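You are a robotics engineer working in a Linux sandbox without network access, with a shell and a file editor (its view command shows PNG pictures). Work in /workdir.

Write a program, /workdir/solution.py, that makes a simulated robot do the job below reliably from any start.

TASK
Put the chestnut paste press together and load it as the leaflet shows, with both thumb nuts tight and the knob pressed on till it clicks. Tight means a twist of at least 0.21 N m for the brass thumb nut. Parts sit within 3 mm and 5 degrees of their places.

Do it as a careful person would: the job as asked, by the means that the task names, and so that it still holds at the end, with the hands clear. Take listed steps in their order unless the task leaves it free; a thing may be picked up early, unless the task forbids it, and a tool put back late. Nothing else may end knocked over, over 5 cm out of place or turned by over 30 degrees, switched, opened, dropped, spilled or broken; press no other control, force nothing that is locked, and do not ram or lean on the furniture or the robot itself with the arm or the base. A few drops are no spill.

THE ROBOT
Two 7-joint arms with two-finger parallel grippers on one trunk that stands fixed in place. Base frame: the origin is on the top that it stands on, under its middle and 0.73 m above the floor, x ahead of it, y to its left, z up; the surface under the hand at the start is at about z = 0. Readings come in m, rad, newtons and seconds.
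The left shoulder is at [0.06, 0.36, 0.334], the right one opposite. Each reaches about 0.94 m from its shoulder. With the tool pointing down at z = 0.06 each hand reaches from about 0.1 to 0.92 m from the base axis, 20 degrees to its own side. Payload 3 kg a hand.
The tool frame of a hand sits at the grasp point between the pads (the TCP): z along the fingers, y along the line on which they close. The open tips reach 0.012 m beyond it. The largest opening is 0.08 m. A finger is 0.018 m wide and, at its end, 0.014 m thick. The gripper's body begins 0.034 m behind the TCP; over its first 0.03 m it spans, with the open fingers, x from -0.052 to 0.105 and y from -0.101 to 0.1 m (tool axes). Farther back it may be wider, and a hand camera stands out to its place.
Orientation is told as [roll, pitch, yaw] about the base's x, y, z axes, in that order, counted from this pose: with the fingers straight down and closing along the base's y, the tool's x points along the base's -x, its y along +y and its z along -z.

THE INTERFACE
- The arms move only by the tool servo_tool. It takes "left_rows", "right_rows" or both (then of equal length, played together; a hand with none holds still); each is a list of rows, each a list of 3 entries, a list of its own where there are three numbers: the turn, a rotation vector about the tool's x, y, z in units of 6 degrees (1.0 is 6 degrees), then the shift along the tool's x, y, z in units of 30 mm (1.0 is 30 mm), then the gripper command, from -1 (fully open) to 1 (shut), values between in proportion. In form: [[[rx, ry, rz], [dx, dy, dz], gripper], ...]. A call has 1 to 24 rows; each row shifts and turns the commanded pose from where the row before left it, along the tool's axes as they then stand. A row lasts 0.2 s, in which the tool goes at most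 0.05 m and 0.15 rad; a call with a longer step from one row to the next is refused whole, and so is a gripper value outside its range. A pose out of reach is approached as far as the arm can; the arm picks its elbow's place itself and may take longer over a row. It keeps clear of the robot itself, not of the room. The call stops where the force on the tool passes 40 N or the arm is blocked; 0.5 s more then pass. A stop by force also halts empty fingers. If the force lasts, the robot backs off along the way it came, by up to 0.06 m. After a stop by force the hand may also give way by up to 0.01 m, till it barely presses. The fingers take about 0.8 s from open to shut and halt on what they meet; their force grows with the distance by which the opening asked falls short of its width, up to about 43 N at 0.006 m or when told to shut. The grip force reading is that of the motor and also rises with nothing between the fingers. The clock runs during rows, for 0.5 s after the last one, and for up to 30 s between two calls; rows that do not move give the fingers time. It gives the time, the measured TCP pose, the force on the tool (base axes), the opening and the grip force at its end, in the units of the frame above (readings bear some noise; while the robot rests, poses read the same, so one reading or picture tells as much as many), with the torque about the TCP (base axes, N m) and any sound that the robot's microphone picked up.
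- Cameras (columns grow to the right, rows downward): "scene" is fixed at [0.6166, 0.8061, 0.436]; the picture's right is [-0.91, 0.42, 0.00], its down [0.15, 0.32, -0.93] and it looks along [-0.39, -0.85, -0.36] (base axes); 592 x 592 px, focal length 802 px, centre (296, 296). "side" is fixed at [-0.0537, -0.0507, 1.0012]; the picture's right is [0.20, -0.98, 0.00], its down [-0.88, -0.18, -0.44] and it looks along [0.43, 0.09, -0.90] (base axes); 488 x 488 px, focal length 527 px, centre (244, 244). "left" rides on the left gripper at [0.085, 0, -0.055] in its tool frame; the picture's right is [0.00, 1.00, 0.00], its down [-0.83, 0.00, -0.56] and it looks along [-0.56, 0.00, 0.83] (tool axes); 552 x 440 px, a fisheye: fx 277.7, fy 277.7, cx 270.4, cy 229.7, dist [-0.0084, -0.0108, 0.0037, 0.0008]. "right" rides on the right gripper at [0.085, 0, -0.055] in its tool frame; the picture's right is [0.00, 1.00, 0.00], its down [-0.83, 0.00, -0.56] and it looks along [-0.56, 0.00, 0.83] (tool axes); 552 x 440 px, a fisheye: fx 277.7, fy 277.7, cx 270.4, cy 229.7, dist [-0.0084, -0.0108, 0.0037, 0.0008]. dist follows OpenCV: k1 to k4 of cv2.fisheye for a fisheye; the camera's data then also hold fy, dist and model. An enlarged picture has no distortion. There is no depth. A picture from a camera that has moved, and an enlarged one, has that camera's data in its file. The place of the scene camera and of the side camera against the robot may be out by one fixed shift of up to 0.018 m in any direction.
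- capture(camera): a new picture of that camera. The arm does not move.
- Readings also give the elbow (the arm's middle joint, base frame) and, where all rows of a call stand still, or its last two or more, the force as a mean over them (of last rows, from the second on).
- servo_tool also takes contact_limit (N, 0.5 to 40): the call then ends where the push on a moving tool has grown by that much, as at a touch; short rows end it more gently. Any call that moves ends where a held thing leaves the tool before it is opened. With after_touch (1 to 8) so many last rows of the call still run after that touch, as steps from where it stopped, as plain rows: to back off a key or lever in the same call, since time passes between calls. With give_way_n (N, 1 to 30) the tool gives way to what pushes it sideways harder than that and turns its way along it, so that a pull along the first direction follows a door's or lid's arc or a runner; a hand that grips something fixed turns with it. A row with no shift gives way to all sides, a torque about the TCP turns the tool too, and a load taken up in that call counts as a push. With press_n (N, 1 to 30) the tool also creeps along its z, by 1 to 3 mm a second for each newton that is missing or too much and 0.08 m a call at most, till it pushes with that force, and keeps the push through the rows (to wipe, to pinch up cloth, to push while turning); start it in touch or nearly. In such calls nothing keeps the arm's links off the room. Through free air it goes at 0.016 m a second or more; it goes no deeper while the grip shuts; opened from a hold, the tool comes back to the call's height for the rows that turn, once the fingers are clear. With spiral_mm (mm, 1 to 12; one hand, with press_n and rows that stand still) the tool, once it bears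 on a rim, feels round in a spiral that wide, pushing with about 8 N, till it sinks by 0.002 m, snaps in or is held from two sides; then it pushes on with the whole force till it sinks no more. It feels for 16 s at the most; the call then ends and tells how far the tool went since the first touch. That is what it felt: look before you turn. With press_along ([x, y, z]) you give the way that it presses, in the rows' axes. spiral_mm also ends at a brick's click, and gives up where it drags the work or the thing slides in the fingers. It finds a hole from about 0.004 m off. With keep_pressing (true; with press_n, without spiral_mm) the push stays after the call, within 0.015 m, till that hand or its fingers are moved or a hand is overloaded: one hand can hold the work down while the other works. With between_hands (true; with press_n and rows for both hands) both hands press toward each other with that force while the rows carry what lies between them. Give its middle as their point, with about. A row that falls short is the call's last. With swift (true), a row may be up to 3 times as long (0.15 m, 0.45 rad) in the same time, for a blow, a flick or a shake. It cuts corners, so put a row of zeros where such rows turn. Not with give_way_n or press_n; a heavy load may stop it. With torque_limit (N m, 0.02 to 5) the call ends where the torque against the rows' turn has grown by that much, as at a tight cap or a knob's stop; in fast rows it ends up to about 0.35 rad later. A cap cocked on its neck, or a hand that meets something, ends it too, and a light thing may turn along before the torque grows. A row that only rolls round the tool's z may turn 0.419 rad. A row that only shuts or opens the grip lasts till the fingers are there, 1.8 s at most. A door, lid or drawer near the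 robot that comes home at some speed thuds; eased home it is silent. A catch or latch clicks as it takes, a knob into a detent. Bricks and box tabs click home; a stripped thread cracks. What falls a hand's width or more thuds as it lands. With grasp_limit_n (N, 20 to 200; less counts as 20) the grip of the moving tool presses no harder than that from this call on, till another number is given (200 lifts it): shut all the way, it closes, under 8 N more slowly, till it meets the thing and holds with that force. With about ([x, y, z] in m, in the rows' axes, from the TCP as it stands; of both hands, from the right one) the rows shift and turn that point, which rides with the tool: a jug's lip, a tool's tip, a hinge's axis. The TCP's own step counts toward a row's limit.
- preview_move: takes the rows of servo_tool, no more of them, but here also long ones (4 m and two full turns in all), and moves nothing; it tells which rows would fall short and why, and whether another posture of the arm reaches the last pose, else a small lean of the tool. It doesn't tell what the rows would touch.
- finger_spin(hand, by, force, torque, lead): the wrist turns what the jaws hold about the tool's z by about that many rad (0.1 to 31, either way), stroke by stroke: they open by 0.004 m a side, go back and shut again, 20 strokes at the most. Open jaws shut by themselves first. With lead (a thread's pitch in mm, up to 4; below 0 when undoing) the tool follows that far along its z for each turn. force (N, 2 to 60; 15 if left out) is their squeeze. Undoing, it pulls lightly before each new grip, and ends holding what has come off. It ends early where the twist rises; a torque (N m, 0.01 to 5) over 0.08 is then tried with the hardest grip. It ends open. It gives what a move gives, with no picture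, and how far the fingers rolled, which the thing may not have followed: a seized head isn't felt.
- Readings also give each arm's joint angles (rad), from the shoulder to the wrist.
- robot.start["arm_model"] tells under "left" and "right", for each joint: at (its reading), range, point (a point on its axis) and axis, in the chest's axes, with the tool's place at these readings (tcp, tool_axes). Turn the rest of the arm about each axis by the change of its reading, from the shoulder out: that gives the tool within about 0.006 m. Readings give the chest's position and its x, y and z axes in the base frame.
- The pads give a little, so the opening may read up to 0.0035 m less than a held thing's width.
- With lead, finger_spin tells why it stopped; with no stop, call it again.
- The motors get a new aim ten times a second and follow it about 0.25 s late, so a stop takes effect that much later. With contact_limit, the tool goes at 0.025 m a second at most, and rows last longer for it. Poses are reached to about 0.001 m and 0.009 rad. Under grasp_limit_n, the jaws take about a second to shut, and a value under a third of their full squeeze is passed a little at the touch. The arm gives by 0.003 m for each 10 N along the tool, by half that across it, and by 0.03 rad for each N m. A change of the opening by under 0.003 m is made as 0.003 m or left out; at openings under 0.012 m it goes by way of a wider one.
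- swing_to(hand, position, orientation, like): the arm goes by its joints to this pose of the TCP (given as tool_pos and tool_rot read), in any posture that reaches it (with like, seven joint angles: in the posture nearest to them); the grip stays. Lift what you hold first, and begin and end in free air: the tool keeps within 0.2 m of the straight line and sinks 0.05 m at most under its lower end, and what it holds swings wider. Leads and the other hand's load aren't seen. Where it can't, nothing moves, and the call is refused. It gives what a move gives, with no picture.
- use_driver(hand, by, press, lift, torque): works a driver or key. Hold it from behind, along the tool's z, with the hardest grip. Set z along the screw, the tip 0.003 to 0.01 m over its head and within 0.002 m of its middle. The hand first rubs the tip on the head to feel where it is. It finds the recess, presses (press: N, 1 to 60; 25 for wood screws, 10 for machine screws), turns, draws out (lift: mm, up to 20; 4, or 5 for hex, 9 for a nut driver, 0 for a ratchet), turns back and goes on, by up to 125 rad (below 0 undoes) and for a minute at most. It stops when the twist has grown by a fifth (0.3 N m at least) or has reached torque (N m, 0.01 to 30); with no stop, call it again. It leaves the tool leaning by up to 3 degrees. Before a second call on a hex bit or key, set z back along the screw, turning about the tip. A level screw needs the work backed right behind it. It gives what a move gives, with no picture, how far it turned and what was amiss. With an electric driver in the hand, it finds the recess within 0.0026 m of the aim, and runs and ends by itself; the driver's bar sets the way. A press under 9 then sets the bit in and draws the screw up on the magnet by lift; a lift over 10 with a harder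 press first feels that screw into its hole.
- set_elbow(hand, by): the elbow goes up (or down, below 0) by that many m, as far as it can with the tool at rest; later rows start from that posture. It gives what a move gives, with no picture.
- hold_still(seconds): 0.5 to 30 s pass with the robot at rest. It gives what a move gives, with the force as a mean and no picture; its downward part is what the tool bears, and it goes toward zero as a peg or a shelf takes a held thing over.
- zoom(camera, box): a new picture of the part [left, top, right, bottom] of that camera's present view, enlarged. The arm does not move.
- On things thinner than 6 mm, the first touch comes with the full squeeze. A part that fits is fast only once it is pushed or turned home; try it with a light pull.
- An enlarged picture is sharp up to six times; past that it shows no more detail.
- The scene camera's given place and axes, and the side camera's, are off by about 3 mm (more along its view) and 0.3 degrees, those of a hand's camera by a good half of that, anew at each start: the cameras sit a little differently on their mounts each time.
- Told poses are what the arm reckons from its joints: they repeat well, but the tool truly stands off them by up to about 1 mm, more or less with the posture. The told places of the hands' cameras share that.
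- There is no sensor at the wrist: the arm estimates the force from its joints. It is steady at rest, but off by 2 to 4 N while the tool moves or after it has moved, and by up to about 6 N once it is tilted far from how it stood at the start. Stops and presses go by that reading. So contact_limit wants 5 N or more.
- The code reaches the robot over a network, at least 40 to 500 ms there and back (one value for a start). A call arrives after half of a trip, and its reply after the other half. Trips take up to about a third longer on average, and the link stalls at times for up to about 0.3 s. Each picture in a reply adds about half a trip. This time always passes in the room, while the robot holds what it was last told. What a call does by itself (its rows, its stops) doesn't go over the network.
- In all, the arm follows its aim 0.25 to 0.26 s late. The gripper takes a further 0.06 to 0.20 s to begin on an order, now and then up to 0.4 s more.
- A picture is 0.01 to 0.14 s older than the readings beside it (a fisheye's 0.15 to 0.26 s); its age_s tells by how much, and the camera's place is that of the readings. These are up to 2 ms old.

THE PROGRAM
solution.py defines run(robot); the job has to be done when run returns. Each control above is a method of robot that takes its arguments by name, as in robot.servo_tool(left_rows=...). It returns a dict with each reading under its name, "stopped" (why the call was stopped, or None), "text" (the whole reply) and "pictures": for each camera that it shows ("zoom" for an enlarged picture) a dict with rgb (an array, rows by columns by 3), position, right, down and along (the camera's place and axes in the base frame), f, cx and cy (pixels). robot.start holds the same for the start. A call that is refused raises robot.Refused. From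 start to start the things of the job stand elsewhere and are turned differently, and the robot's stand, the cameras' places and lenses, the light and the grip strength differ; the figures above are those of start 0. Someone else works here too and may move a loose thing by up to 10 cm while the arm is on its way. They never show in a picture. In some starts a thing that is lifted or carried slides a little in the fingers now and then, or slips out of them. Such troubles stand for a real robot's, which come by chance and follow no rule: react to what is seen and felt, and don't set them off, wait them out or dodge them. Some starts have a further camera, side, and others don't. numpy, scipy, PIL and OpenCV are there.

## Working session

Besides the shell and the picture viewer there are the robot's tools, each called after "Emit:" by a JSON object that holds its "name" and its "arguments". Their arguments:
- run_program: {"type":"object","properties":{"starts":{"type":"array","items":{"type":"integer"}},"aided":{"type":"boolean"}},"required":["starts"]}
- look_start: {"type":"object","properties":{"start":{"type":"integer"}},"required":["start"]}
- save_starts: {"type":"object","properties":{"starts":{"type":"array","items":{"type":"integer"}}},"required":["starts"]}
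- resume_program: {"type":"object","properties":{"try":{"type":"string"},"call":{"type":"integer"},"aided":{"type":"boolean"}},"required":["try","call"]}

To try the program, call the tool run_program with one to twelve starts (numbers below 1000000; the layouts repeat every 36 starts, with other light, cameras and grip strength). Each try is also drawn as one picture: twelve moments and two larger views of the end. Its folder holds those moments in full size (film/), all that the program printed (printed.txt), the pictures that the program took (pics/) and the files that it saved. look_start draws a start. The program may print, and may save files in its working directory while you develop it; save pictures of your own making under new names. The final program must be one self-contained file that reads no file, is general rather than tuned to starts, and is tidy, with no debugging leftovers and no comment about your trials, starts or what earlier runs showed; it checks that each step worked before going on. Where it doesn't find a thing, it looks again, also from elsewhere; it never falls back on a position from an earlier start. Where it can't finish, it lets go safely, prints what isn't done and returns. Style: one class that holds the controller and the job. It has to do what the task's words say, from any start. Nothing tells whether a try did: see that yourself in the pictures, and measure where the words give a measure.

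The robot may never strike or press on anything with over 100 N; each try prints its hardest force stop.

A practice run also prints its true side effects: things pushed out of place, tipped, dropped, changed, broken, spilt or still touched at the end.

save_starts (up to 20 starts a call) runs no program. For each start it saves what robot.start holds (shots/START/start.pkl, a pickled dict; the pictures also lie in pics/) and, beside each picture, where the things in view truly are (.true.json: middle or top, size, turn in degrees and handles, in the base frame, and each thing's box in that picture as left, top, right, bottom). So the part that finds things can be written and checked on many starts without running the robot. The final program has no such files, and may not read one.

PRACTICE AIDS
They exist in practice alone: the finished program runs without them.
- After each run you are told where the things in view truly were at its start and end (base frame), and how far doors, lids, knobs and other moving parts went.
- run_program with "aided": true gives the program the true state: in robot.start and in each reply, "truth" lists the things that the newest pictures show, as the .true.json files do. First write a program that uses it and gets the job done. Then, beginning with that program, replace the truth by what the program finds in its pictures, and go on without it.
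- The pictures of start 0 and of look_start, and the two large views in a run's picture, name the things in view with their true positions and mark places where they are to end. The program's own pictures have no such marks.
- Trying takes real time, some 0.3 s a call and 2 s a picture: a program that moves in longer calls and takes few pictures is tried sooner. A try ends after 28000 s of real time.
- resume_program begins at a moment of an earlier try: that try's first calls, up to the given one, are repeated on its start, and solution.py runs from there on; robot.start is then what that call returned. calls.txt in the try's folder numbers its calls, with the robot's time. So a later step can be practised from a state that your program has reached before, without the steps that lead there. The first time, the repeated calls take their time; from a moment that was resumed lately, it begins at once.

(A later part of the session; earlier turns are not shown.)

```bash
cd /workdir && cat src/a_geom.py src/b_kin.py src/c_parts.py
```

```text
"""Assembles and loads the chestnut paste press, in the order of its leaflet.

Lengths are in millimetres and angles in radians; a pose is a 4 x 4 matrix in the base frame.
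"""
from copy import copy
from functools import lru_cache
from heapq import heappop, heappush
from itertools import product
from types import SimpleNamespace as Record

import cv2
import numpy as np
from scipy.spatial.transform import Rotation

DEG = np.pi / 180


# ----------------------------------------------------------------------------------------------
# Poses
# ----------------------------------------------------------------------------------------------

def spin(axis, angle):
    """Rotation matrices about the x (0), y (1) or z (2) axis."""
    angle = np.asarray(angle, float)
    out = np.zeros(angle.shape + (3, 3))
    i, j = (axis + 1) % 3, (axis + 2) % 3
    out[..., axis, axis] = 1
    out[..., i, i] = out[..., j, j] = np.cos(angle)
    out[..., j, i] = np.sin(angle)
    out[..., i, j] = -np.sin(angle)
    return out


def frame(position=(0, 0, 0), rotation=np.eye(3)):
    out = np.eye(4)
    out[:3, :3], out[:3, 3] = rotation, position
    return out


def upright(position, yaw=0.0):
    return frame(position, spin(2, yaw))


def shifted(pose, shift):
    return frame(pose[:3, 3] + shift, pose[:3, :3])


def raised(pose, height):
    return shifted(pose, (0, 0, height))


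def apply(pose, points):
    return np.asarray(points) @ pose[:3, :3].T + pose[:3, 3]


def inverse(pose):
    return np.linalg.inv(pose)


def yaw_of(pose):
    return np.arctan2(pose[1, 0] - pose[0, 1], pose[0, 0] + pose[1, 1])


def lean_of(pose):
    return np.arccos(np.clip(pose[2, 2], -1, 1))


def turn_between(start, goal):
    """The rotation vector from one pose to another, in the first one's axes."""
    return Rotation.from_matrix(start[:3, :3].T @ goal[:3, :3]).as_rotvec()


def turned(vector):
    return Rotation.from_rotvec(vector).as_matrix()


def norm(vectors):
    return np.linalg.norm(vectors, axis=-1)


def unit(vectors):
    return vectors / (norm(vectors)[..., None] + 1e-12)


def circle(radius, z=0, x=0, y=0, count=24):
    angles = (np.arange(count) + 0.5) * 2 * np.pi / count
    return np.c_[x + radius * np.cos(angles), y + radius * np.sin(angles), np.full(count, z)]


FINGERS_DOWN = np.diag([-1.0, 1.0, -1.0])


def tool_axes(yaw, tilt=0.0):
    """The tool turned about the vertical and tilted about the line on which its jaws close."""
    return spin(2, yaw) @ spin(1, tilt) @ FINGERS_DOWN


# ----------------------------------------------------------------------------------------------
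# The robot's arms and hands
# ----------------------------------------------------------------------------------------------

SIDES = {"left": -1, "right": 1}
OTHER = {"left": "right", "right": "left"}
JOINT_LOW = np.array([-2.862, -1.728, -2.862, 0.105, -2.862, -0.576, -3.648])
JOINT_HIGH = np.array([2.862, 1.728, 2.862, 3.037, 2.862, 3.124, 2.077])
UPPER_ARM, FOREARM, HAND_LINK = np.array([[82.5, 0, 316], [-82.5, 0, 384], [-88, 0, 207]])
PARKED = np.array([-1.5, 0.2, 0, 0.6, 0, 2.34, 0])
POLE = np.array([(-15, 0, 100), (-135, 0, 700)])
POLE_GAP = 160
FINGER_TIP = 12

# The hand without fingers and camera, as boxes in the tool frame: (x from, to, y from, to, z from, to).
HAND_BOXES = [(-22, 22, -101, 101, -50, -33), (-31, 31, -101, 101, -105, -50),
              (-52, -27, -16, 16, -86, -44), (25, 85, -13, 13, -102, -60),
              (-44, 44, -22, 22, -190, -103), (-35, 35, -92, 50, -190, -103)]
CAMERA_CUBE = frame((85, 0, -55), spin(1, -34 * DEG))


def shoulder(hand):
    return np.array([60.0, -360.0 * SIDES[hand], 334.0])


def limbs(hand, joints):
    """The places of the elbow and the wrist, and the forearm's axes, for one posture or many."""
    q1, q2, q3, q4 = np.transpose(joints)[:4]
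    upper = spin(2, SIDES[hand] * q1) @ spin(1, q2) @ spin(2, SIDES[hand] * q3)
    lower = upper @ spin(1, q4)
    elbow = shoulder(hand) + upper @ UPPER_ARM
    return elbow, elbow + lower @ FOREARM, lower


def forward(hand, joints):
    """The tool's pose in a posture."""
    _, wrist, lower = limbs(hand, joints)
    last = lower @ spin(2, SIDES[hand] * joints[4]) @ spin(1, joints[5])
    return frame(wrist + last @ HAND_LINK, last @ spin(2, SIDES[hand] * joints[6]))


def from_pole(points):
    return norm(np.cross(points - POLE[0], unit(POLE[1] - POLE[0])))


def postures(hand, pose):
    """All joint angles that reach a pose, for a fine sweep of the last joint."""
    side = SIDES[hand]
    q7 = np.linspace(JOINT_LOW[6], JOINT_HIGH[6], 500)
    last = pose[:3, :3] @ spin(2, -side * q7)
    reach = pose[:3, 3] - last @ HAND_LINK - shoulder(hand)
    local = np.einsum("nij,ni->nj", last, reach)
    a, b = norm(UPPER_ARM), norm(FOREARM)
    crook = np.arctan2(UPPER_ARM[0], UPPER_ARM[2]) - np.arctan2(FOREARM[0], FOREARM[2])
    with np.errstate(invalid="ignore"):
        q4 = np.arccos((norm(reach) ** 2 - a * a - b * b) / (2 * a * b)) + crook
        span = spin(1, -q4) @ UPPER_ARM + FOREARM
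        spread = np.arccos(span[:, 2] / np.hypot(local[:, 0], local[:, 2]))
    found = []
    for q6 in np.arctan2(-local[:, 0], local[:, 2]) + np.array([spread, -spread]):
        fifth = last @ spin(1, -q6)
        seen = np.einsum("nij,ni->nj", fifth, reach) * span[:, :1]
        q5 = -np.arctan2(seen[:, 1], seen[:, 0])
        upper = fifth @ spin(2, -q5) @ spin(1, -q4)
        for k in (1, -1):
            found.append(np.c_[side * np.arctan2(k * upper[:, 1, 2], k * upper[:, 0, 2]),
                               k * np.arccos(np.clip(upper[:, 2, 2], -1, 1)),
                               side * np.arctan2(k * upper[:, 2, 1], -k * upper[:, 2, 0]), q4,
                               side * q5, (q6 - JOINT_LOW[5]) % (2 * np.pi) + JOINT_LOW[5], q7])
    found = np.vstack(found)
    return found[((found > JOINT_LOW + 0.03) & (found < JOINT_HIGH - 0.03)).all(1)]


def easiest_posture(hand, pose, below=None):
    """The least strained joint angles for a pose, and their strain (infinite if there are none).

    Given a posture below, they are ones from which the arm can glide down to it. An arm with its
    elbow turned aside can't do that through the upright stand of its shoulder.
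    """
    found = postures(hand, pose)
    found = found[(found[:, 1] > -1.25) & (found[:, 3] > 0.6)]
    if below is None:
        found = found[abs(found[:, 2]) < 1.9]
    elif abs(below[2]) > 0.25 and below[1] > 0:
        found = found[(found[:, 1] > 0.15) & (abs(found - below).max(1) < 1.1)]
    else:
        found = found[abs(found - below).max(1) < 0.7]
    elbow, wrist, _ = limbs(hand, found)
    spare = from_pole(np.linspace(elbow, wrist, 7)).min(0, initial=np.inf) - POLE_GAP
    room = np.minimum(found - JOINT_LOW, JOINT_HIGH - found)
    strain = (3 * np.exp(-room / 0.15).sum(1) + 3 * np.exp((0.6 - found[:, 3]) / 0.15) + 2 * np.exp(-abs(spare) / 8)
              + 1.5 * np.minimum(abs(found[:, 2]), found[:, 2] ** 2) + 0.7 * found[:, 4] ** 2)
    strain[spare < 0] = np.inf
    return (found[strain.argmin()], strain.min()) if np.isfinite(strain).any() else (None, np.inf)


def box_skin(box, spacing=6):
    """Points on the surface of a box."""
    ticks = [np.linspace(low, high, int((high - low) / spacing) + 2)
             for low, high in zip(box[::2], box[1::2])]
    grid = np.stack(np.meshgrid(*ticks), -1).reshape(-1, 3)
    return grid[((grid == box[::2]) | (grid == box[1::2])).any(1)]


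def finger_boxes(opening):
    gap = opening / 2
    one = [(-9, 9, gap, gap + 14, -6, FINGER_TIP), (-11, 11, gap + 2, gap + 20, -16, -6),
           (-11, 11, gap + 2, gap + 26, -34, -16)]
    return one + [(x0, x1, -y1, -y0, z0, z1) for x0, x1, y0, y1, z0, z1 in one]


HAND_SKIN = np.vstack([box_skin(box) for box in HAND_BOXES] + [apply(CAMERA_CUBE, box_skin((-15, 15) * 3))])


@lru_cache(64)
def hand_skin(opening):
    return np.vstack([HAND_SKIN] + [box_skin(box, 4) for box in finger_boxes(opening)])


# ----------------------------------------------------------------------------------------------
# The parts of the press
# ----------------------------------------------------------------------------------------------

POST = 62
POST_TOP = 178
FALLEN = 30 * DEG
UPSIDE_DOWN = 150 * DEG


def line_edge(start, end):
    """An edge is a row of points, each followed by the direction in which the edge runs there."""
    start, way = np.array(start, float), np.subtract(end, start)
    count = int(norm(way) / 1.5) + 1
    return np.c_[start + np.outer(np.arange(count) + 0.5, way / count), np.tile(unit(way), (count, 1))]


def rim_edge(x, radius, z):
    points = circle(radius, count=int(3 * radius) + 10)
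    return np.c_[points + (x, 0, z), np.cross((0, 0, 1), unit(points))]


def slab_edges(a, b, corner, top):
    edges = []
    for z in (0, top):
        for side in (-1, 1):
            edges.append(line_edge((corner - a, side * b, z), (a - corner, side * b, z)))
            edges.append(line_edge((side * a, corner - b, z), (side * a, b - corner, z)))
    return edges


def tubes_of(x, outline):
    """A turned body as a stack of tubes: x, inner and outer radius, underside and top."""
    corners = np.array(outline, float)
    (r0, z0), (r1, z1) = corners.T, np.roll(corners, 1, 0).T
    levels = np.unique(np.r_[z0, *(np.arange(min(a, b), max(a, b), 2.5)
                                   for a, b in zip(z0[r0 != r1], z1[r0 != r1]))])
    tubes = []
    for low, high in zip(levels, levels[1:]):
        z = (low + high) / 2
        cut = (z0 < z) != (z1 < z)
        radii = r0[cut] + (r1 - r0)[cut] * (z - z0[cut]) / (z1 - z0)[cut]
        tubes.append((x, radii.min(), radii.max(), low, high))
    return tubes


def shape(*lathes, slab=None, holes=()):
    """Turned bodies (x, outline as (radius, z) corners) and a slab with round holes (x, radius).

    A slab is (half length, half width, corner radius, thickness).
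    """
    rims = [(x, r, z) for x, outline in lathes for r, z in outline if r]
    rims += [(x, r, z) for x, r in holes for z in (0, slab[3])]
    return Record(lathes=lathes, slab=slab, holes=holes,
                  creases=np.vstack([rim_edge(*rim) for rim in rims] + (slab_edges(*slab) if slab else [])),
                  tubes=np.array([tube for lathe in lathes for tube in tubes_of(*lathe)]).reshape(-1, 5),
                  height=max(z for _, _, z in rims) if slab else max(z for _, z in lathes[0][1]),
                  radius=np.hypot(*slab[:2]) if slab else max(r for _, r, _ in rims))


def turned_part(*outline):
    return shape((0, outline))


POST_OUTLINE = ((0, 18), (7.9, 18), (7.9, 62), (3.95, 62), (3.95, 176.8), (2.8, 178), (0, 178))
SHAPES = {
    "base": shape((-POST, POST_OUTLINE), (POST, POST_OUTLINE),
                  (0, ((23.8, 18), (27.3, 18), (27.3, 23.5), (23.8, 23.5))), slab=(94.9, 54.8, 12, 18)),
    "cup": turned_part((0, 0), (20.7, 0), (27.1, 21), (25.6, 21), (0, 3)),
    "shelf": shape(slab=(77.9, 27.95, 0, 8), holes=((-POST, 4.9), (0, 18.6), (POST, 4.9))),
    "die": turned_part((0, 0), (17.5, 0), (17.5, 8.5), (27.1, 8.5), (27.1, 15.5), (26.5, 16), (19.6, 16),
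                       (19.6, 26.6), (18.4, 30), (0, 30)),
    "ring": turned_part((20.85, 0), (26.5, 0), (26.95, 0.5), (26.95, 6.5), (26.5, 7), (20.85, 7),
                        (20.05, 6.2), (20.05, 0.8)),
    "barrel": turned_part((20.35, 0), (24.7, 0), (24.7, 50), (20.35, 50)),
    "paste": turned_part((0, 0), (17.1, 0), (18.4, 1.3), (18.4, 34), (17.4, 35), (0, 35)),
    "piston": turned_part((0, 0), (19.1, 0), (19.5, 0.7), (19.5, 11.3), (18.7, 12.2), (6.05, 12.2),
                          (6.05, 75.1), (4, 75.1), (4, 84), (3, 85), (0, 85)),
    "sleeve": turned_part((4.6, 0), (8.5, 0), (9, 0.5), (9, 81.5), (8.5, 82), (5.45, 82), (4.6, 81.15)),
    "bar": shape(slab=(77.9, 16.9, 0, 10), holes=((-POST, 4.8), (0, 10.6), (POST, 4.8))),
    "bush": turned_part((6.6, 0), (9.65, 0), (9.65, 10.3), (15, 10.3), (15, 17.5), (14.5, 18), (7.25, 18),
                        (6.6, 17.35)),
    "nut": turned_part((4.3, 0), (7.9, 0), (7.9, 4.4), (13.95, 4.4), (13.95, 13.5), (13.45, 14), (5.15, 14),
                       (4.3, 13.2)),
    "knob": turned_part((0, 0), (12.9, 0), (12.9, 11.6), (19, 11.6), (19, 19), (17.7, 21.5), (0, 25)),
}

# The edges of the robot's own wide open pads, by which each hand camera is set right.
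PAD_LINES = [((8.95, 42.5, 9.9), (8.8, 53.2, 10.3)), ((8.6, 49.5, 9.5), (8.9, 49.4, -3.4)),
             ((8.8, 54.2, 9.1), (9, 54.25, -3.4)), ((7.5, 48, -5.45), (-6.7, 48, -5.4)),
             ((-8.3, 47.2, -5.3), (-8.9, 42.4, -4.8))]
SHAPES["pads"] = Record(lathes=(), tubes=(), slab=None, creases=np.vstack(
    [line_edge(*np.multiply(line, (1, side, 1))) for line in PAD_LINES for side in (1, -1)]))


def leaflet_step(kind, seat, gates, width, tip, at=0, spots=((0, 0),), short=0):
    """One step of the leaflet.

    The part ends with its underside at the height seat, at the distance at along the line of the
    posts. On the way down it has to pass the gates, each a part that guides it and the height at
    which they meet. It is gripped across width at one of the spots, with the finger tips tip above
    its underside, and is let go short of its seat where the hand cannot follow it all the way.
    """
    return Record(kind=kind, seat=seat, gates=gates, width=width, tip=tip, at=at, spots=spots,
                  short=short)


ON_POSTS = [("base", POST_TOP)]
LEAFLET = [
    leaflet_step("cup", 18, [("base", 23.5)], 54, 10),
    leaflet_step("shelf", 62, ON_POSTS, 11.7, 1.5, spots=((0, -22.15), (0, 22.15))),
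    leaflet_step("die", 62, [("shelf", 70)], 39, 19),
    leaflet_step("ring", 78, [("die", 92)], 7, 2.5, spots=((0, -23.2), (0, 23.2)), short=12.5),
    leaflet_step("barrel", 85, [("die", 92)], 49.2, 33),
    leaflet_step("paste", 92, [("barrel", 135)], 36.8, 25, short=20),
    leaflet_step("piston", 127, [("barrel", 135)], 12, 57, short=1),
    leaflet_step("sleeve", 70, ON_POSTS, 18, 71, at=-POST),
    leaflet_step("sleeve", 70, ON_POSTS, 18, 71, at=POST),
    leaflet_step("bar", 152, [("base", 212), *ON_POSTS], 34, 2, spots=((-42, 0), (42, 0))),
    leaflet_step("bush", 152, [("piston", 212), ("piston", 202), ("bar", 162)], 30, 12.5, short=5),
    leaflet_step("nut", 162, ON_POSTS, 28, 8, at=-POST, short=6),
    leaflet_step("nut", 162, ON_POSTS, 28, 8, at=POST, short=6),
    leaflet_step("knob", 203, [("piston", 212)], 38, 10, short=2),
]


# How far the finger tips go down a part that stands on its head, and its width there.
HEAD_GRIPS = {"cup": (12, 48), "die": (7, 35), "bush": (9, 19.3), "nut": (11.5, 28), "knob": (10, 25.8)}


def bounds(body, margin):
    """Points around a body."""
    form = SHAPES[body.kind]
    if form.slab:
        a, b = np.add(form.slab[:2], margin)
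        outline = box_skin((-a, a, -b, b, 0, 0), 15)
    else:
        outline = circle(form.radius + margin, count=12)
    return apply(body.pose, np.vstack([outline, outline + (0, 0, form.height)]))


def corners_of(kind, pose):
    return apply(pose, SHAPES[kind].creases[:, :3])


def resting(kind, lean, yaw):
    """The pose of a part that rests on the table at a lean, with its middle above the origin."""
    pose = frame(rotation=spin(2, yaw) @ spin(1, lean))
    x, y, _ = apply(pose, (0, 0, SHAPES[kind].height / 2))
    return shifted(pose, (-x, -y, -corners_of(kind, pose)[:, 2].min()))


def levelled(press):
    """The parts of a press, each stood upright at the height of its seat."""
    base = press[0].pose
    poses = [upright(base[:3, 3] * (1, 1, 0), yaw_of(base)) @ inverse(base) @ part.pose for part in press]
    return [Record(kind=part.kind, pose=upright((*pose[:2, 3], seat), yaw_of(pose)))
            for part, pose, seat in zip(press, poses, [0] + [step.seat for step in LEAFLET])]


def moved_press(press, base):
    """The parts of a press once its base has come to a pose."""
    change = nearest_alike("base", base, press[0].pose) @ inverse(press[0].pose)
    return [Record(kind=part.kind, pose=change @ part.pose) for part in press]


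def nearest_alike(kind, pose, other):
    return min(alike(kind, pose), key=lambda pose: norm(turn_between(other, pose)))


def alike(kind, pose):
    """The poses that a part's symmetry makes the same."""
    return [pose @ upright((0, 0, 0), yaw * DEG) for yaw in range(0, 360, 180 if SHAPES[kind].slab else 10)]
```

```bash
cd /workdir && cat src/d_room.py src/g_plan.py src/f_find.py
```

```text
# ----------------------------------------------------------------------------------------------
# The room as a map of heights
# ----------------------------------------------------------------------------------------------

CELL = 2
MAP_CORNER = np.array([-300, -1000])
MAP_SIZE = (650, 1000)
MARGINS = (0, 2, 4, 6, 10, 14, 20, 30)
ROBOT_FRONT = 200
UNSEEN_FROM = 650
TALLEST = 280
HOLDER_TOP = 14
LEAFLET_SLOPE = 1.65
SILL_DEPTH = 62
SILL_LEVELS = (205, 275)
CELLS = np.moveaxis(np.indices(MAP_SIZE + (1,)), 0, -1)[:, :, 0] * CELL + (*(MAP_CORNER + CELL / 2), 0)


def cell_middles(z):
    return CELLS + (0, 0, z)


def grown(mask, margin):
    return cv2.distanceTransform((~mask).astype(np.uint8), cv2.DIST_L2, 5) <= margin / CELL


def cell_of(points):
    index = ((points[..., :2] - MAP_CORNER) // CELL).astype(int)
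    return np.clip(index[..., 0], 0, MAP_SIZE[0] - 1), np.clip(index[..., 1], 0, MAP_SIZE[1] - 1)


def stamp(heights, outline, top):
    """Raises the map to top within the convex hull of some points."""
    corners = np.round(((outline[:, :2] - MAP_CORNER) / CELL - 0.5)[:, ::-1] * 16).astype(np.int32)
    patch = cv2.fillConvexPoly(np.zeros(MAP_SIZE, np.uint8), cv2.convexHull(corners), 1, shift=4)
    np.maximum(heights, top, out=heights, where=patch > 0)


def stamp_part(heights, kind, pose):
    form = SHAPES[kind]
    if lean_of(pose) > FALLEN:
        stamp(heights, corners_of(kind, pose), corners_of(kind, pose)[:, 2].max())
    if form.slab:
        a, b, _, top = form.slab
        corners = apply(pose, [(x, y, top) for x in (-a, a) for y in (-b, b)])
        stamp(heights, corners, corners[:, 2].max())
    for x, outline in form.lathes:
        for radius, z in outline:
            rim = apply(pose, circle(radius, z, x))
            stamp(heights, rim, rim[:, 2].max())


@lru_cache(None)
def robot_heights():
    """The robot's feet and the leaning pole between them, with the room that they are to be left."""
    heights = np.zeros(MAP_SIZE, np.float32)
    stamp(heights, circle(55), 62)
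    stamp(heights, np.vstack([circle(12, 0, x, y) for x in (-88, 61) for y in (-18, 18)]), 110)
    for x, _, z in np.linspace(*POLE, 25):
        stamp(heights, np.vstack([circle(34, 0, x), circle(34, 0, -200)]), z + 25)
    for hand in SIDES:
        x, y, _ = shoulder(hand)
        stamp(heights, np.vstack([circle(90, 0, x, y), circle(100, 0, x - 70, y)]), 140)
        stamp(heights, circle(90, 0, x, y), 400)
    return heights


def stamp_idle_arm(heights, hand, angle):
    """The shoulder housing and the upper arm of an arm that waits with its first joint at an angle."""
    x, y, _ = shoulder(hand)
    dx, dy, _ = spin(2, SIDES[hand] * angle) @ (0, 62, 0)
    stamp(heights, np.vstack([circle(92, 0, x + dx, y + dy), circle(92, 0, x - dx, y - dy)]), 420)
    stamp(heights, circle(90, 0, x, y), 700)


def widened(heights, margin):
    return cv2.dilate(heights, cv2.getStructuringElement(cv2.MORPH_ELLIPSE, (2 * (margin // CELL) + 1,) * 2))


def maps_of(heights, brink):
    """The map grown sideways: by each of the margins for the hand, and by the forearm's radius.
    From the brink on, a window sill overhangs the table; only the hand may pass under it."""
    hand = [np.maximum(heights, robot_heights())]
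    for more in np.diff(MARGINS):
        hand.append(widened(hand[-1], more))
    solid = np.maximum(heights, np.float32(SILL_LEVELS[1]) * (CELLS[..., 0] > brink))
    return Record(hand=np.array(hand), arm=widened(widened(solid, 24), 24), brink=brink)


def clearance(maps, points):
    """The widest of the margins that the points keep from everything; -1 if they touch."""
    i, j = cell_of(points)
    x, _, z = points.T
    to_sill = maps.brink - x[(z > SILL_LEVELS[0]) & (z < SILL_LEVELS[1])].max(initial=0)
    kept = int(((maps.hand[:, i, j] < z).all(1) & (MARGINS < to_sill)).sum())
    return MARGINS[kept - 1] if kept else -1


def way_out(brink, points):
    """The shift that brings points out from under the sill."""
    return np.array([min(brink - 15 - points[:, 0].max(), 0), 0, 0])


# ----------------------------------------------------------------------------------------------
# Planning
# ----------------------------------------------------------------------------------------------

TILTS = np.array([0, 12, -12, 24, -24, -30, 36, -36, 48, 54, 60]) * DEG
TILT_COST = 12
RELAY_COST = 7
EASY_REACH = (300, 690)
DRAG_LEVER = 200
DRAG_GRIP = leaflet_step("sleeve", 70, ON_POSTS, 18, 16)
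WAYPOINTS = [(-0.5, 2.5), (-0.05, 2.05), (-0.5, 1.5)]

# Ways to stand a fallen part up: the side on which the hand leans, its tilt and how far it then turns.
TURNS = ([(1, tilt, 96) for tilt in (-36, -30, -24, -18, -12)] + [(-1, tilt, 96) for tilt in (60, 48, 36)]
         + [(side, tilt, 0) for tilt in (0, 24, 36) for side in (1, -1)])


def grasp_of(step, spot, tilt):
    """The tool's pose in the frame of the part that it holds."""
    axes = tool_axes(0, tilt)
    reach = 6 * abs(np.cos(tilt)) + 9 * abs(np.sin(tilt))
    height = step.tip + (reach if abs(tilt) < 130 * DEG else -reach)
    return frame((*spot, height) - (FINGER_TIP - 6) * axes[:, 2], axes)


def fits_hand(kind, grasp):
    """Whether a part that is held in a grasp leaves the body of the hand free."""
    form, points = SHAPES[kind], apply(grasp, HAND_SKIN)
    within = (abs(points[:, :2]) < form.slab[:2]).all(1) if form.slab else norm(points[:, :2]) < form.radius
    return not (within & (abs(points[:, 2] - form.height / 2) < form.height / 2 + 3)).any()


def grasp_on(part, grasp):
    """The tool's pose for a grasp of a part, leaving aside a slight lean of the part."""
    if lean_of(part.pose) > 4 * DEG:
        return part.pose @ grasp
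    return frame(apply(part.pose, grasp[:3, 3]), spin(2, yaw_of(part.pose)) @ grasp[:3, :3])


def waiting_angle(hand, poses):
    """The angle at which an arm waits so that its shoulder housing is out of the way of some poses."""
    x, y = min((pose[:2, 3] - shoulder(hand)[:2] for pose in poses), key=norm)
    away = np.arctan2(SIDES[hand] * y, x) - np.pi
    return PARKED[0] if np.hypot(x, y) > 340 else round(float(np.clip(away, -2.8, -1.3)), 1)


def arm_is_clear(maps, hand, joints):
    """Whether forearm and wrist touch nothing."""
    elbow, wrist, _ = limbs(hand, joints)
    points = np.vstack([np.linspace(elbow, wrist, 9), apply(forward(hand, joints), [(0, 0, -207)])])
    return (maps.arm[cell_of(points)] < points[:, 2] - 62).all() and from_pole(points).min() > 100


def descent_to(maps, hand, tool, skin, crest):
    """The postures in which an arm goes down to a pose from the height crest, and their cost; None
    if it can't."""
    points = apply(tool, skin)
    room, out = clearance(maps, points - (0, 0, 0.8)), way_out(maps.brink, points)
    if room > 0 and out.any():
        room = min(room, clearance(maps, points + (0, 0, 55)), clearance(maps, points + out + (0, 0, 20)))
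    if room < 2:
        return None
    line, worst = [None], norm(out) / 30
    for rise in np.linspace(0, max(crest - tool[2, 3], 30), 5):
        joints, strain = easiest_posture(hand, shifted(tool, out * (rise > 0) + (0, 0, rise)), line[-1])
        if joints is None or not arm_is_clear(maps, hand, joints):
            return None
        line.append(joints)
        worst = max(worst, strain)
    return Record(hand=hand, tool=tool, low=line[1], high=line[-1], cost=worst + 20 / room)


def free_roll(maps, hand, joints, skin):
    """How far the tool can roll back and forth from a posture without touching anything."""
    pose, ends = forward(hand, joints), []
    for way in (-0.1, 0.1):
        roll = 0
        while (way * SIDES[hand] * (joints[6] + SIDES[hand] * roll - np.mean([JOINT_LOW[6], JOINT_HIGH[6]])) < 0.23
               and clearance(maps, apply(pose @ upright((0, 0, 0), roll + way), skin)) >= 4):
            roll += way
        ends.append(roll)
    return ends


def swing_room(maps, hand, start, goal, skin):
    """The clearance of a swing between two postures, with some height to spare; -1 if the arm touches."""
    line = np.linspace(start, goal, 5 + int(abs(goal - start).max() / 0.08))
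    if not all(arm_is_clear(maps, hand, joints) for joints in line[1:-1:2]):
        return -1
    return min(clearance(maps, apply(raised(forward(hand, joints), -25), skin)) for joints in line)


def stray(hand, start, goal):
    """How far the tool leaves the straight line in a swing."""
    path = np.array([forward(hand, joints)[:3, 3] for joints in np.linspace(start, goal, 9)])
    return norm(path - np.linspace(path[0], path[-1], 9)).max()


def route(maps, hand, start, goal, skin):
    """The shortest chain of swings to a posture that keeps clear of the room; empty if there is none."""
    stops = [start, goal] + [np.array([q1, q2, 0, q4, 0, np.pi - q2 - q4, q7])
                             for q1 in np.arange(-1.6, 1.3, 0.4) for q2, q4 in WAYPOINTS
                             for q7 in np.linspace(start[6], goal[6], 3)]
    ends = min(swing_room(maps, hand, joints, joints, skin) for joints in (start, goal))
    for needed in np.unique(np.clip((30, 10, 4), 0, max(ends, 0)))[::-1]:
        queue, reached = [(0, 0, [0])], set()
        while queue:
            _, length, chain = heappop(queue)
            here = chain[-1]
            if here in reached or (here and swing_room(maps, hand, stops[chain[-2]], stops[here], skin) < needed):
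                continue
            if here == 1:
                return [stops[index] for index in chain[1:]]
            reached.add(here)
            for index, joints in enumerate(stops):
                longer = length + 1 + norm(joints - stops[here])
                if index not in reached:
                    heappush(queue, (longer + norm(goal - joints) + (index != 1), longer, chain + [index]))
    return []


def dragged(base, at, way):
    """The poses that the base goes through as one of its posts is pulled along a straight way."""
    poses, count = [base], int(norm(way) / 10)
    for _ in range(count):
        shift = way @ poses[-1][:3, :3] / count
        poses.append(poses[-1] @ upright(shift + (at, 0, 0), np.sign(at) * shift[1] / DRAG_LEVER) @ frame((-at, 0, 0)))
    return poses


def crampedness(base):
    """How far the posts stand from where a hand works with ease; past 1, hardly any can."""
    posts = apply(base, [(-POST, 0, 0), (POST, 0, 0)])
    spans = np.array([norm((posts - shoulder(hand))[:, :2]) for hand in SIDES])
    return np.maximum((EASY_REACH[0] - spans) / 25, (spans - EASY_REACH[1]) / 62).min(0).max(initial=0)


def free_places(kind, taken):
    """Poses in which a part can stand on the table, well clear of the cells that are taken."""
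    crowded = grown(taken, 12)
    places = lattice((150, 480, 0), 30) + (390, 0, 0)
    poses = [upright(place, yaw * DEG) for place in places[norm((places - (400, 0, 0)) * (1.5, 1, 0)).argsort()]
             for yaw in (range(0, 180, 30) if SHAPES[kind].slab else [0])]
    a, b = SHAPES[kind].slab[:2] if SHAPES[kind].slab else [SHAPES[kind].radius + 10] * 2
    cover = box_skin((-a, a, -b, b, 0, 0), 8)
    return [pose for pose in poses if not crowded[cell_of(apply(pose, cover))].any()]
# ----------------------------------------------------------------------------------------------
# Finding parts and obstacles
# ----------------------------------------------------------------------------------------------

def looks(probe, brightness, greenness, warmth, holder=0, leans=(), shiny=False, usual=0.65):
    """The ranges of a part's tints on a circle (radius, z) on top of it, the height of the holder
    on which it may wait, and the other leans at which it may come to rest. A shiny part may also
    be white with glare."""
    return Record(probe=circle(*probe, count=9), rests=sorted({0, holder}), leans=np.multiply(leans, DEG),
                  shiny=shiny, usual=usual, ranges=np.array([brightness, greenness, warmth]).T)


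PALE = (-0.3, 1), (-0.1, -0.04), (-0.1, 0.2)
WOOD = (-1.2, 0), (-0.21, -0.11), (0.2, 0.8)
BRASS = (-1, 1), (0.02, 0.13), (0.3, 0.85)
LOOKS = {
    "base": looks((46, 18), *PALE),
    "cup": looks((12, 2.4), (-1, 1), (-0.12, -0.04), (-0.1, 0.12), leans=[180]),
    "shelf": looks((23, 8), *WOOD, holder=15),
    "die": looks((23, 16), *BRASS, leans=[120, 180], shiny=True),
    "ring": looks((23.5, 7), (-1.2, 0), (-0.45, -0.27), (0.6, 1.2)),
    "barrel": looks((22, 50), (-0.6, 0.6), (-0.05, 0.02), (-0.1, 0.08), leans=[90], usual=0.4),
    "paste": looks((10, 35), (-0.8, 0.3), (-0.07, 0), (0.45, 0.85), holder=4, leans=[10, 90]),
    "piston": looks((13, 12), *PALE, leans=[102]),
    "sleeve": looks((6.8, 82), *PALE, holder=12, leans=[90]),
    "bar": looks((14, 10), *WOOD, holder=15),
    "bush": looks((11, 18), *PALE, leans=[62, 90, 180]),
    "nut": looks((9.5, 14), *BRASS, leans=[90, 180], shiny=True),
    "knob": looks((10, 23), (-1.8, -0.35), (-0.12, -0.06), (-0.08, 0.12), leans=[62, 90, 180]),
}


def tint_match(view, kind, probes):
    """How well the colour on some circles of points suits a kind of part, from 0 to 1."""
    if kind not in view.matches:
        off = (view.tints - np.clip(view.tints, *LOOKS[kind].ranges)) * np.float32([4, 40, 10])
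        glare = (view.rgb[..., 0] > 235) * np.float32(0.8 * LOOKS[kind].shiny)
        view.matches = {kind: np.maximum(np.exp(-(off ** 2).sum(2)), glare)}
    return sample(view.matches[kind], project(view, probes)).mean(-1)


def likeness(views, body, others=()):
    """How well edges and colour in the pictures bear a body out, from 0 to 1."""
    total, count, tints = 0, 0, []
    for view in views:
        edges = edges_shown(view, body, others)
        if len(edges):
            total += agreement(view, edges, np.zeros((1, 3)), 0)[0, 0]
            count += len(edges)
            probe = apply(body.pose, LOOKS[body.kind].probe)
            probe = probe[in_sight(view, probe)]
            tints += [tint_match(view, body.kind, probe)] if len(probe) > 2 else []
    if not tints:
        return 0
    return total / (count + 0.03 * len(SHAPES[body.kind].creases)) * np.sqrt((max(tints) + np.mean(tints)) / 2)


def rough_places(views, kind, lean, places, spacing, count):
    """The likeliest of some places for a part that rests at a lean, as poses."""
    on_side = FALLEN < lean < UPSIDE_DOWN
    yaws = range(0, 180, 5) if SHAPES[kind].slab else range(0, 360, 8 if on_side else 45 if 0 < lean < FALLEN else 360)
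    stances = [resting(kind, lean, yaw * DEG) for yaw in yaws]
    probe = (circle(3, apply(stances[0], (0, 0, SHAPES[kind].height / 2))[2], count=9) if on_side
             else apply(stances[0], LOOKS[kind].probe))
    seen = [in_sight(view, places + probe.mean(0)) for view in views]
    tints = np.zeros(len(places))
    for view, part in zip(views, seen):
        tints[part] = np.maximum(tints[part], tint_match(view, kind, places[part, None] + probe))
    sums = np.zeros((len(stances), 2, len(places)))
    patches = places[:, 0] // 120 * 100 + places[:, 1] // 120
    for view, part in zip(views, seen):
        part = part & (tints > 0.45)
        for patch in np.unique(patches[part]):
            some = np.flatnonzero(part & (patches == patch))
            middle = places[some].mean(0)
            for stance, total in zip(stances, sums):
                edges = edges_seen(Record(kind=kind, pose=shifted(stance, middle)), view.eye[:3, 3])
                edges = edges[np.linspace(0, len(edges) - 1, 120).astype(int)]
                total[:, some] += agreement(view, edges, places[some] - middle, spacing / 2)
    scores = np.sqrt(tints) * sums[:, 0] / (sums[:, 1] + 20)
    best, poses = scores.max(0), []
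    while len(poses) < count and best.max(initial=0) > 0.02:
        at = best.argmax()
        poses.append(shifted(stances[scores[:, at].argmax()], places[at]))
        best[norm(places[:, :2] - places[at, :2]) < 12] = 0
    return poses


def find(views, kind, allowed, rests):
    """The parts of a kind that may be on the allowed cells of the map, resting at a height and a lean."""
    found = []
    for z, lean in rests:
        stride = 2 if SHAPES[kind].slab or (lean and allowed.sum() > 5000) else 1
        places = cell_middles(z)[::stride, ::stride][allowed[::stride, ::stride]]
        for pose in rough_places(views, kind, lean, places, stride * CELL, 4):
            body = Record(kind=kind, pose=pose)
            spread = (3, 3, 3, 4, 4, 0) if lean else (3, 3, 2, 0, 0, 3 if SHAPES[kind].slab else 0)
            fit(views, [group([body], spread)], reaches=(2, 2, 1.5, 1, 1))
            body.likeness = likeness(views, body) / (1 + ((body.pose[2, 3] + 1 - pose[2, 3]) / 18) ** 2)
            found.append(body)
    return found


def settled(part):
    """A part's pose, brought onto the table or its holder if it was seen close to one of them."""
    lowest = corners_of(part.kind, part.pose)[:, 2].min() if lean_of(part.pose) > 4 * DEG else part.pose[2, 3]
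    sag = min((rest - lowest for rest in LOOKS[part.kind].rests), key=abs)
    return raised(part.pose, sag if sag > -5 else 0)


def sighted(view, part, others, least):
    """A part's pose as one close picture shows it; None if its likeness there is under least."""
    seen = Record(kind=part.kind, pose=part.pose)
    if in_sight(view, apply(part.pose, LOOKS[part.kind].probe)).sum() < 5:
        return part.pose
    seen.pose = shifted(seen.pose, best_shift([view], [seen], lattice((8, 8, 0), 0.5), others))
    lean = 3 if part.kind == "paste" or lean_of(part.pose) > 4 * DEG else 0.3
    fit([view], [group([seen], (3, 3, 2, lean, lean, 2 if SHAPES[part.kind].slab else 0))], others)
    return settled(seen) if likeness([view], seen, others) > least * LOOKS[part.kind].usual else None


def table_mask(view):
    _, greenness, warmth = view.tints.transpose(2, 0, 1)
    mask = (abs(greenness) < 0.035) & (abs(warmth) < 0.22) & (view.rgb.max(2) < 220) & (view.open > 0)
    return cv2.morphologyEx(mask.astype(np.uint8), cv2.MORPH_OPEN, np.ones((5, 5), np.uint8))


def carved_heights(views):
    """How high things may be at most: where a picture shows the table, all in front of it is free."""
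    heights = np.full(MAP_SIZE, TALLEST, np.float32)
    masks = [table_mask(view) for view in views]
    for z in (0, 8, 16, 25, 35, 50, 65, 80, 100, 125, 150, 180, 220):
        for view, mask in zip(views, masks):
            unknown = heights == TALLEST
            heights[unknown] = np.where(sample(mask, project(view, cell_middles(z)[unknown])), z, TALLEST)
    return heights


def room_of(views, holders):
    """The bare table, the walls and the window sill, the leaflets that lean back, and lesser things,
    among them the holders that are known already."""
    heights = carved_heights(views)
    x, y, _ = cell_middles(0).transpose(2, 0, 1)
    bare = heights == 0
    ahead = (x > ROBOT_FRONT) & ~bare
    leaning = ahead & cv2.morphologyEx((~bare).astype(np.uint8), cv2.MORPH_OPEN, np.ones((85, 85))).astype(bool)
    leaning = grown(leaning, 12) & ahead
    foot = np.maximum.accumulate(np.where(leaning, -np.inf, x), 0)
    ramps = np.where(leaning, np.minimum(heights - LEAFLET_SLOPE * x, 12 - LEAFLET_SLOPE * foot), -np.inf)
    heights[leaning] = np.minimum(np.maximum.accumulate(ramps, 0) + LEAFLET_SLOPE * x, TALLEST)[leaning]
    heights[~ahead] = 0
    back = x[bare.sum(1) > 40].max()
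    walls = (x > back - 5) | (y < y[:, bare.sum(0) > 15].min() + 5)
    heights[walls & (y > MAP_CORNER[1] + 20)] = 2000
    ground = ~leaning & ~walls
    return Record(heights=heights, brink=back - SILL_DEPTH, bare=bare, leaning=leaning, lesser=ahead & ground,
                  holders=holders, within=grown(bare, 90) & ground & (robot_heights() == 0))


def mask_leaflets(view, room):
    some = room.leaning & grown(room.bare, 170) & (room.heights <= TALLEST)
    points = cell_middles(0)[some] + np.outer(room.heights[some], (0, 0, 1))
    pixels = np.round(project(view, points)).astype(int)
    pixels = pixels[((pixels >= 0) & (pixels < view.lens.size)).all(1)]
    cover = np.zeros_like(view.open)
    cover[pixels[:, 1], pixels[:, 0]] = 1
    view.open[cv2.morphologyEx(cover, cv2.MORPH_CLOSE, np.ones((15, 15))) > 0] = 0
    view.fields = {}


def footprint(body, margin):
    heights = np.zeros(MAP_SIZE, np.float32)
    stamp_part(heights, body.kind, raised(body.pose, 1))
    return grown(heights > 0, margin)


def take_out(room, part):
    """Takes a part out of the room's map and lowers what it rests on to the height of a holder."""
    own = footprint(part, 6)
    if corners_of(part.kind, part.pose)[:, 2].min() > 3 or part.kind == "paste":
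        _, labels = cv2.connectedComponents(room.lesser.astype(np.uint8))
        room.holders |= room.lesser & np.isin(labels, labels[own]) & footprint(part, 60)
    else:
        room.bare |= own
    np.minimum(room.heights, HOLDER_TOP, out=room.heights, where=room.lesser & grown(room.holders, 10))
    room.heights[own & (room.heights <= TALLEST)] = 0
```

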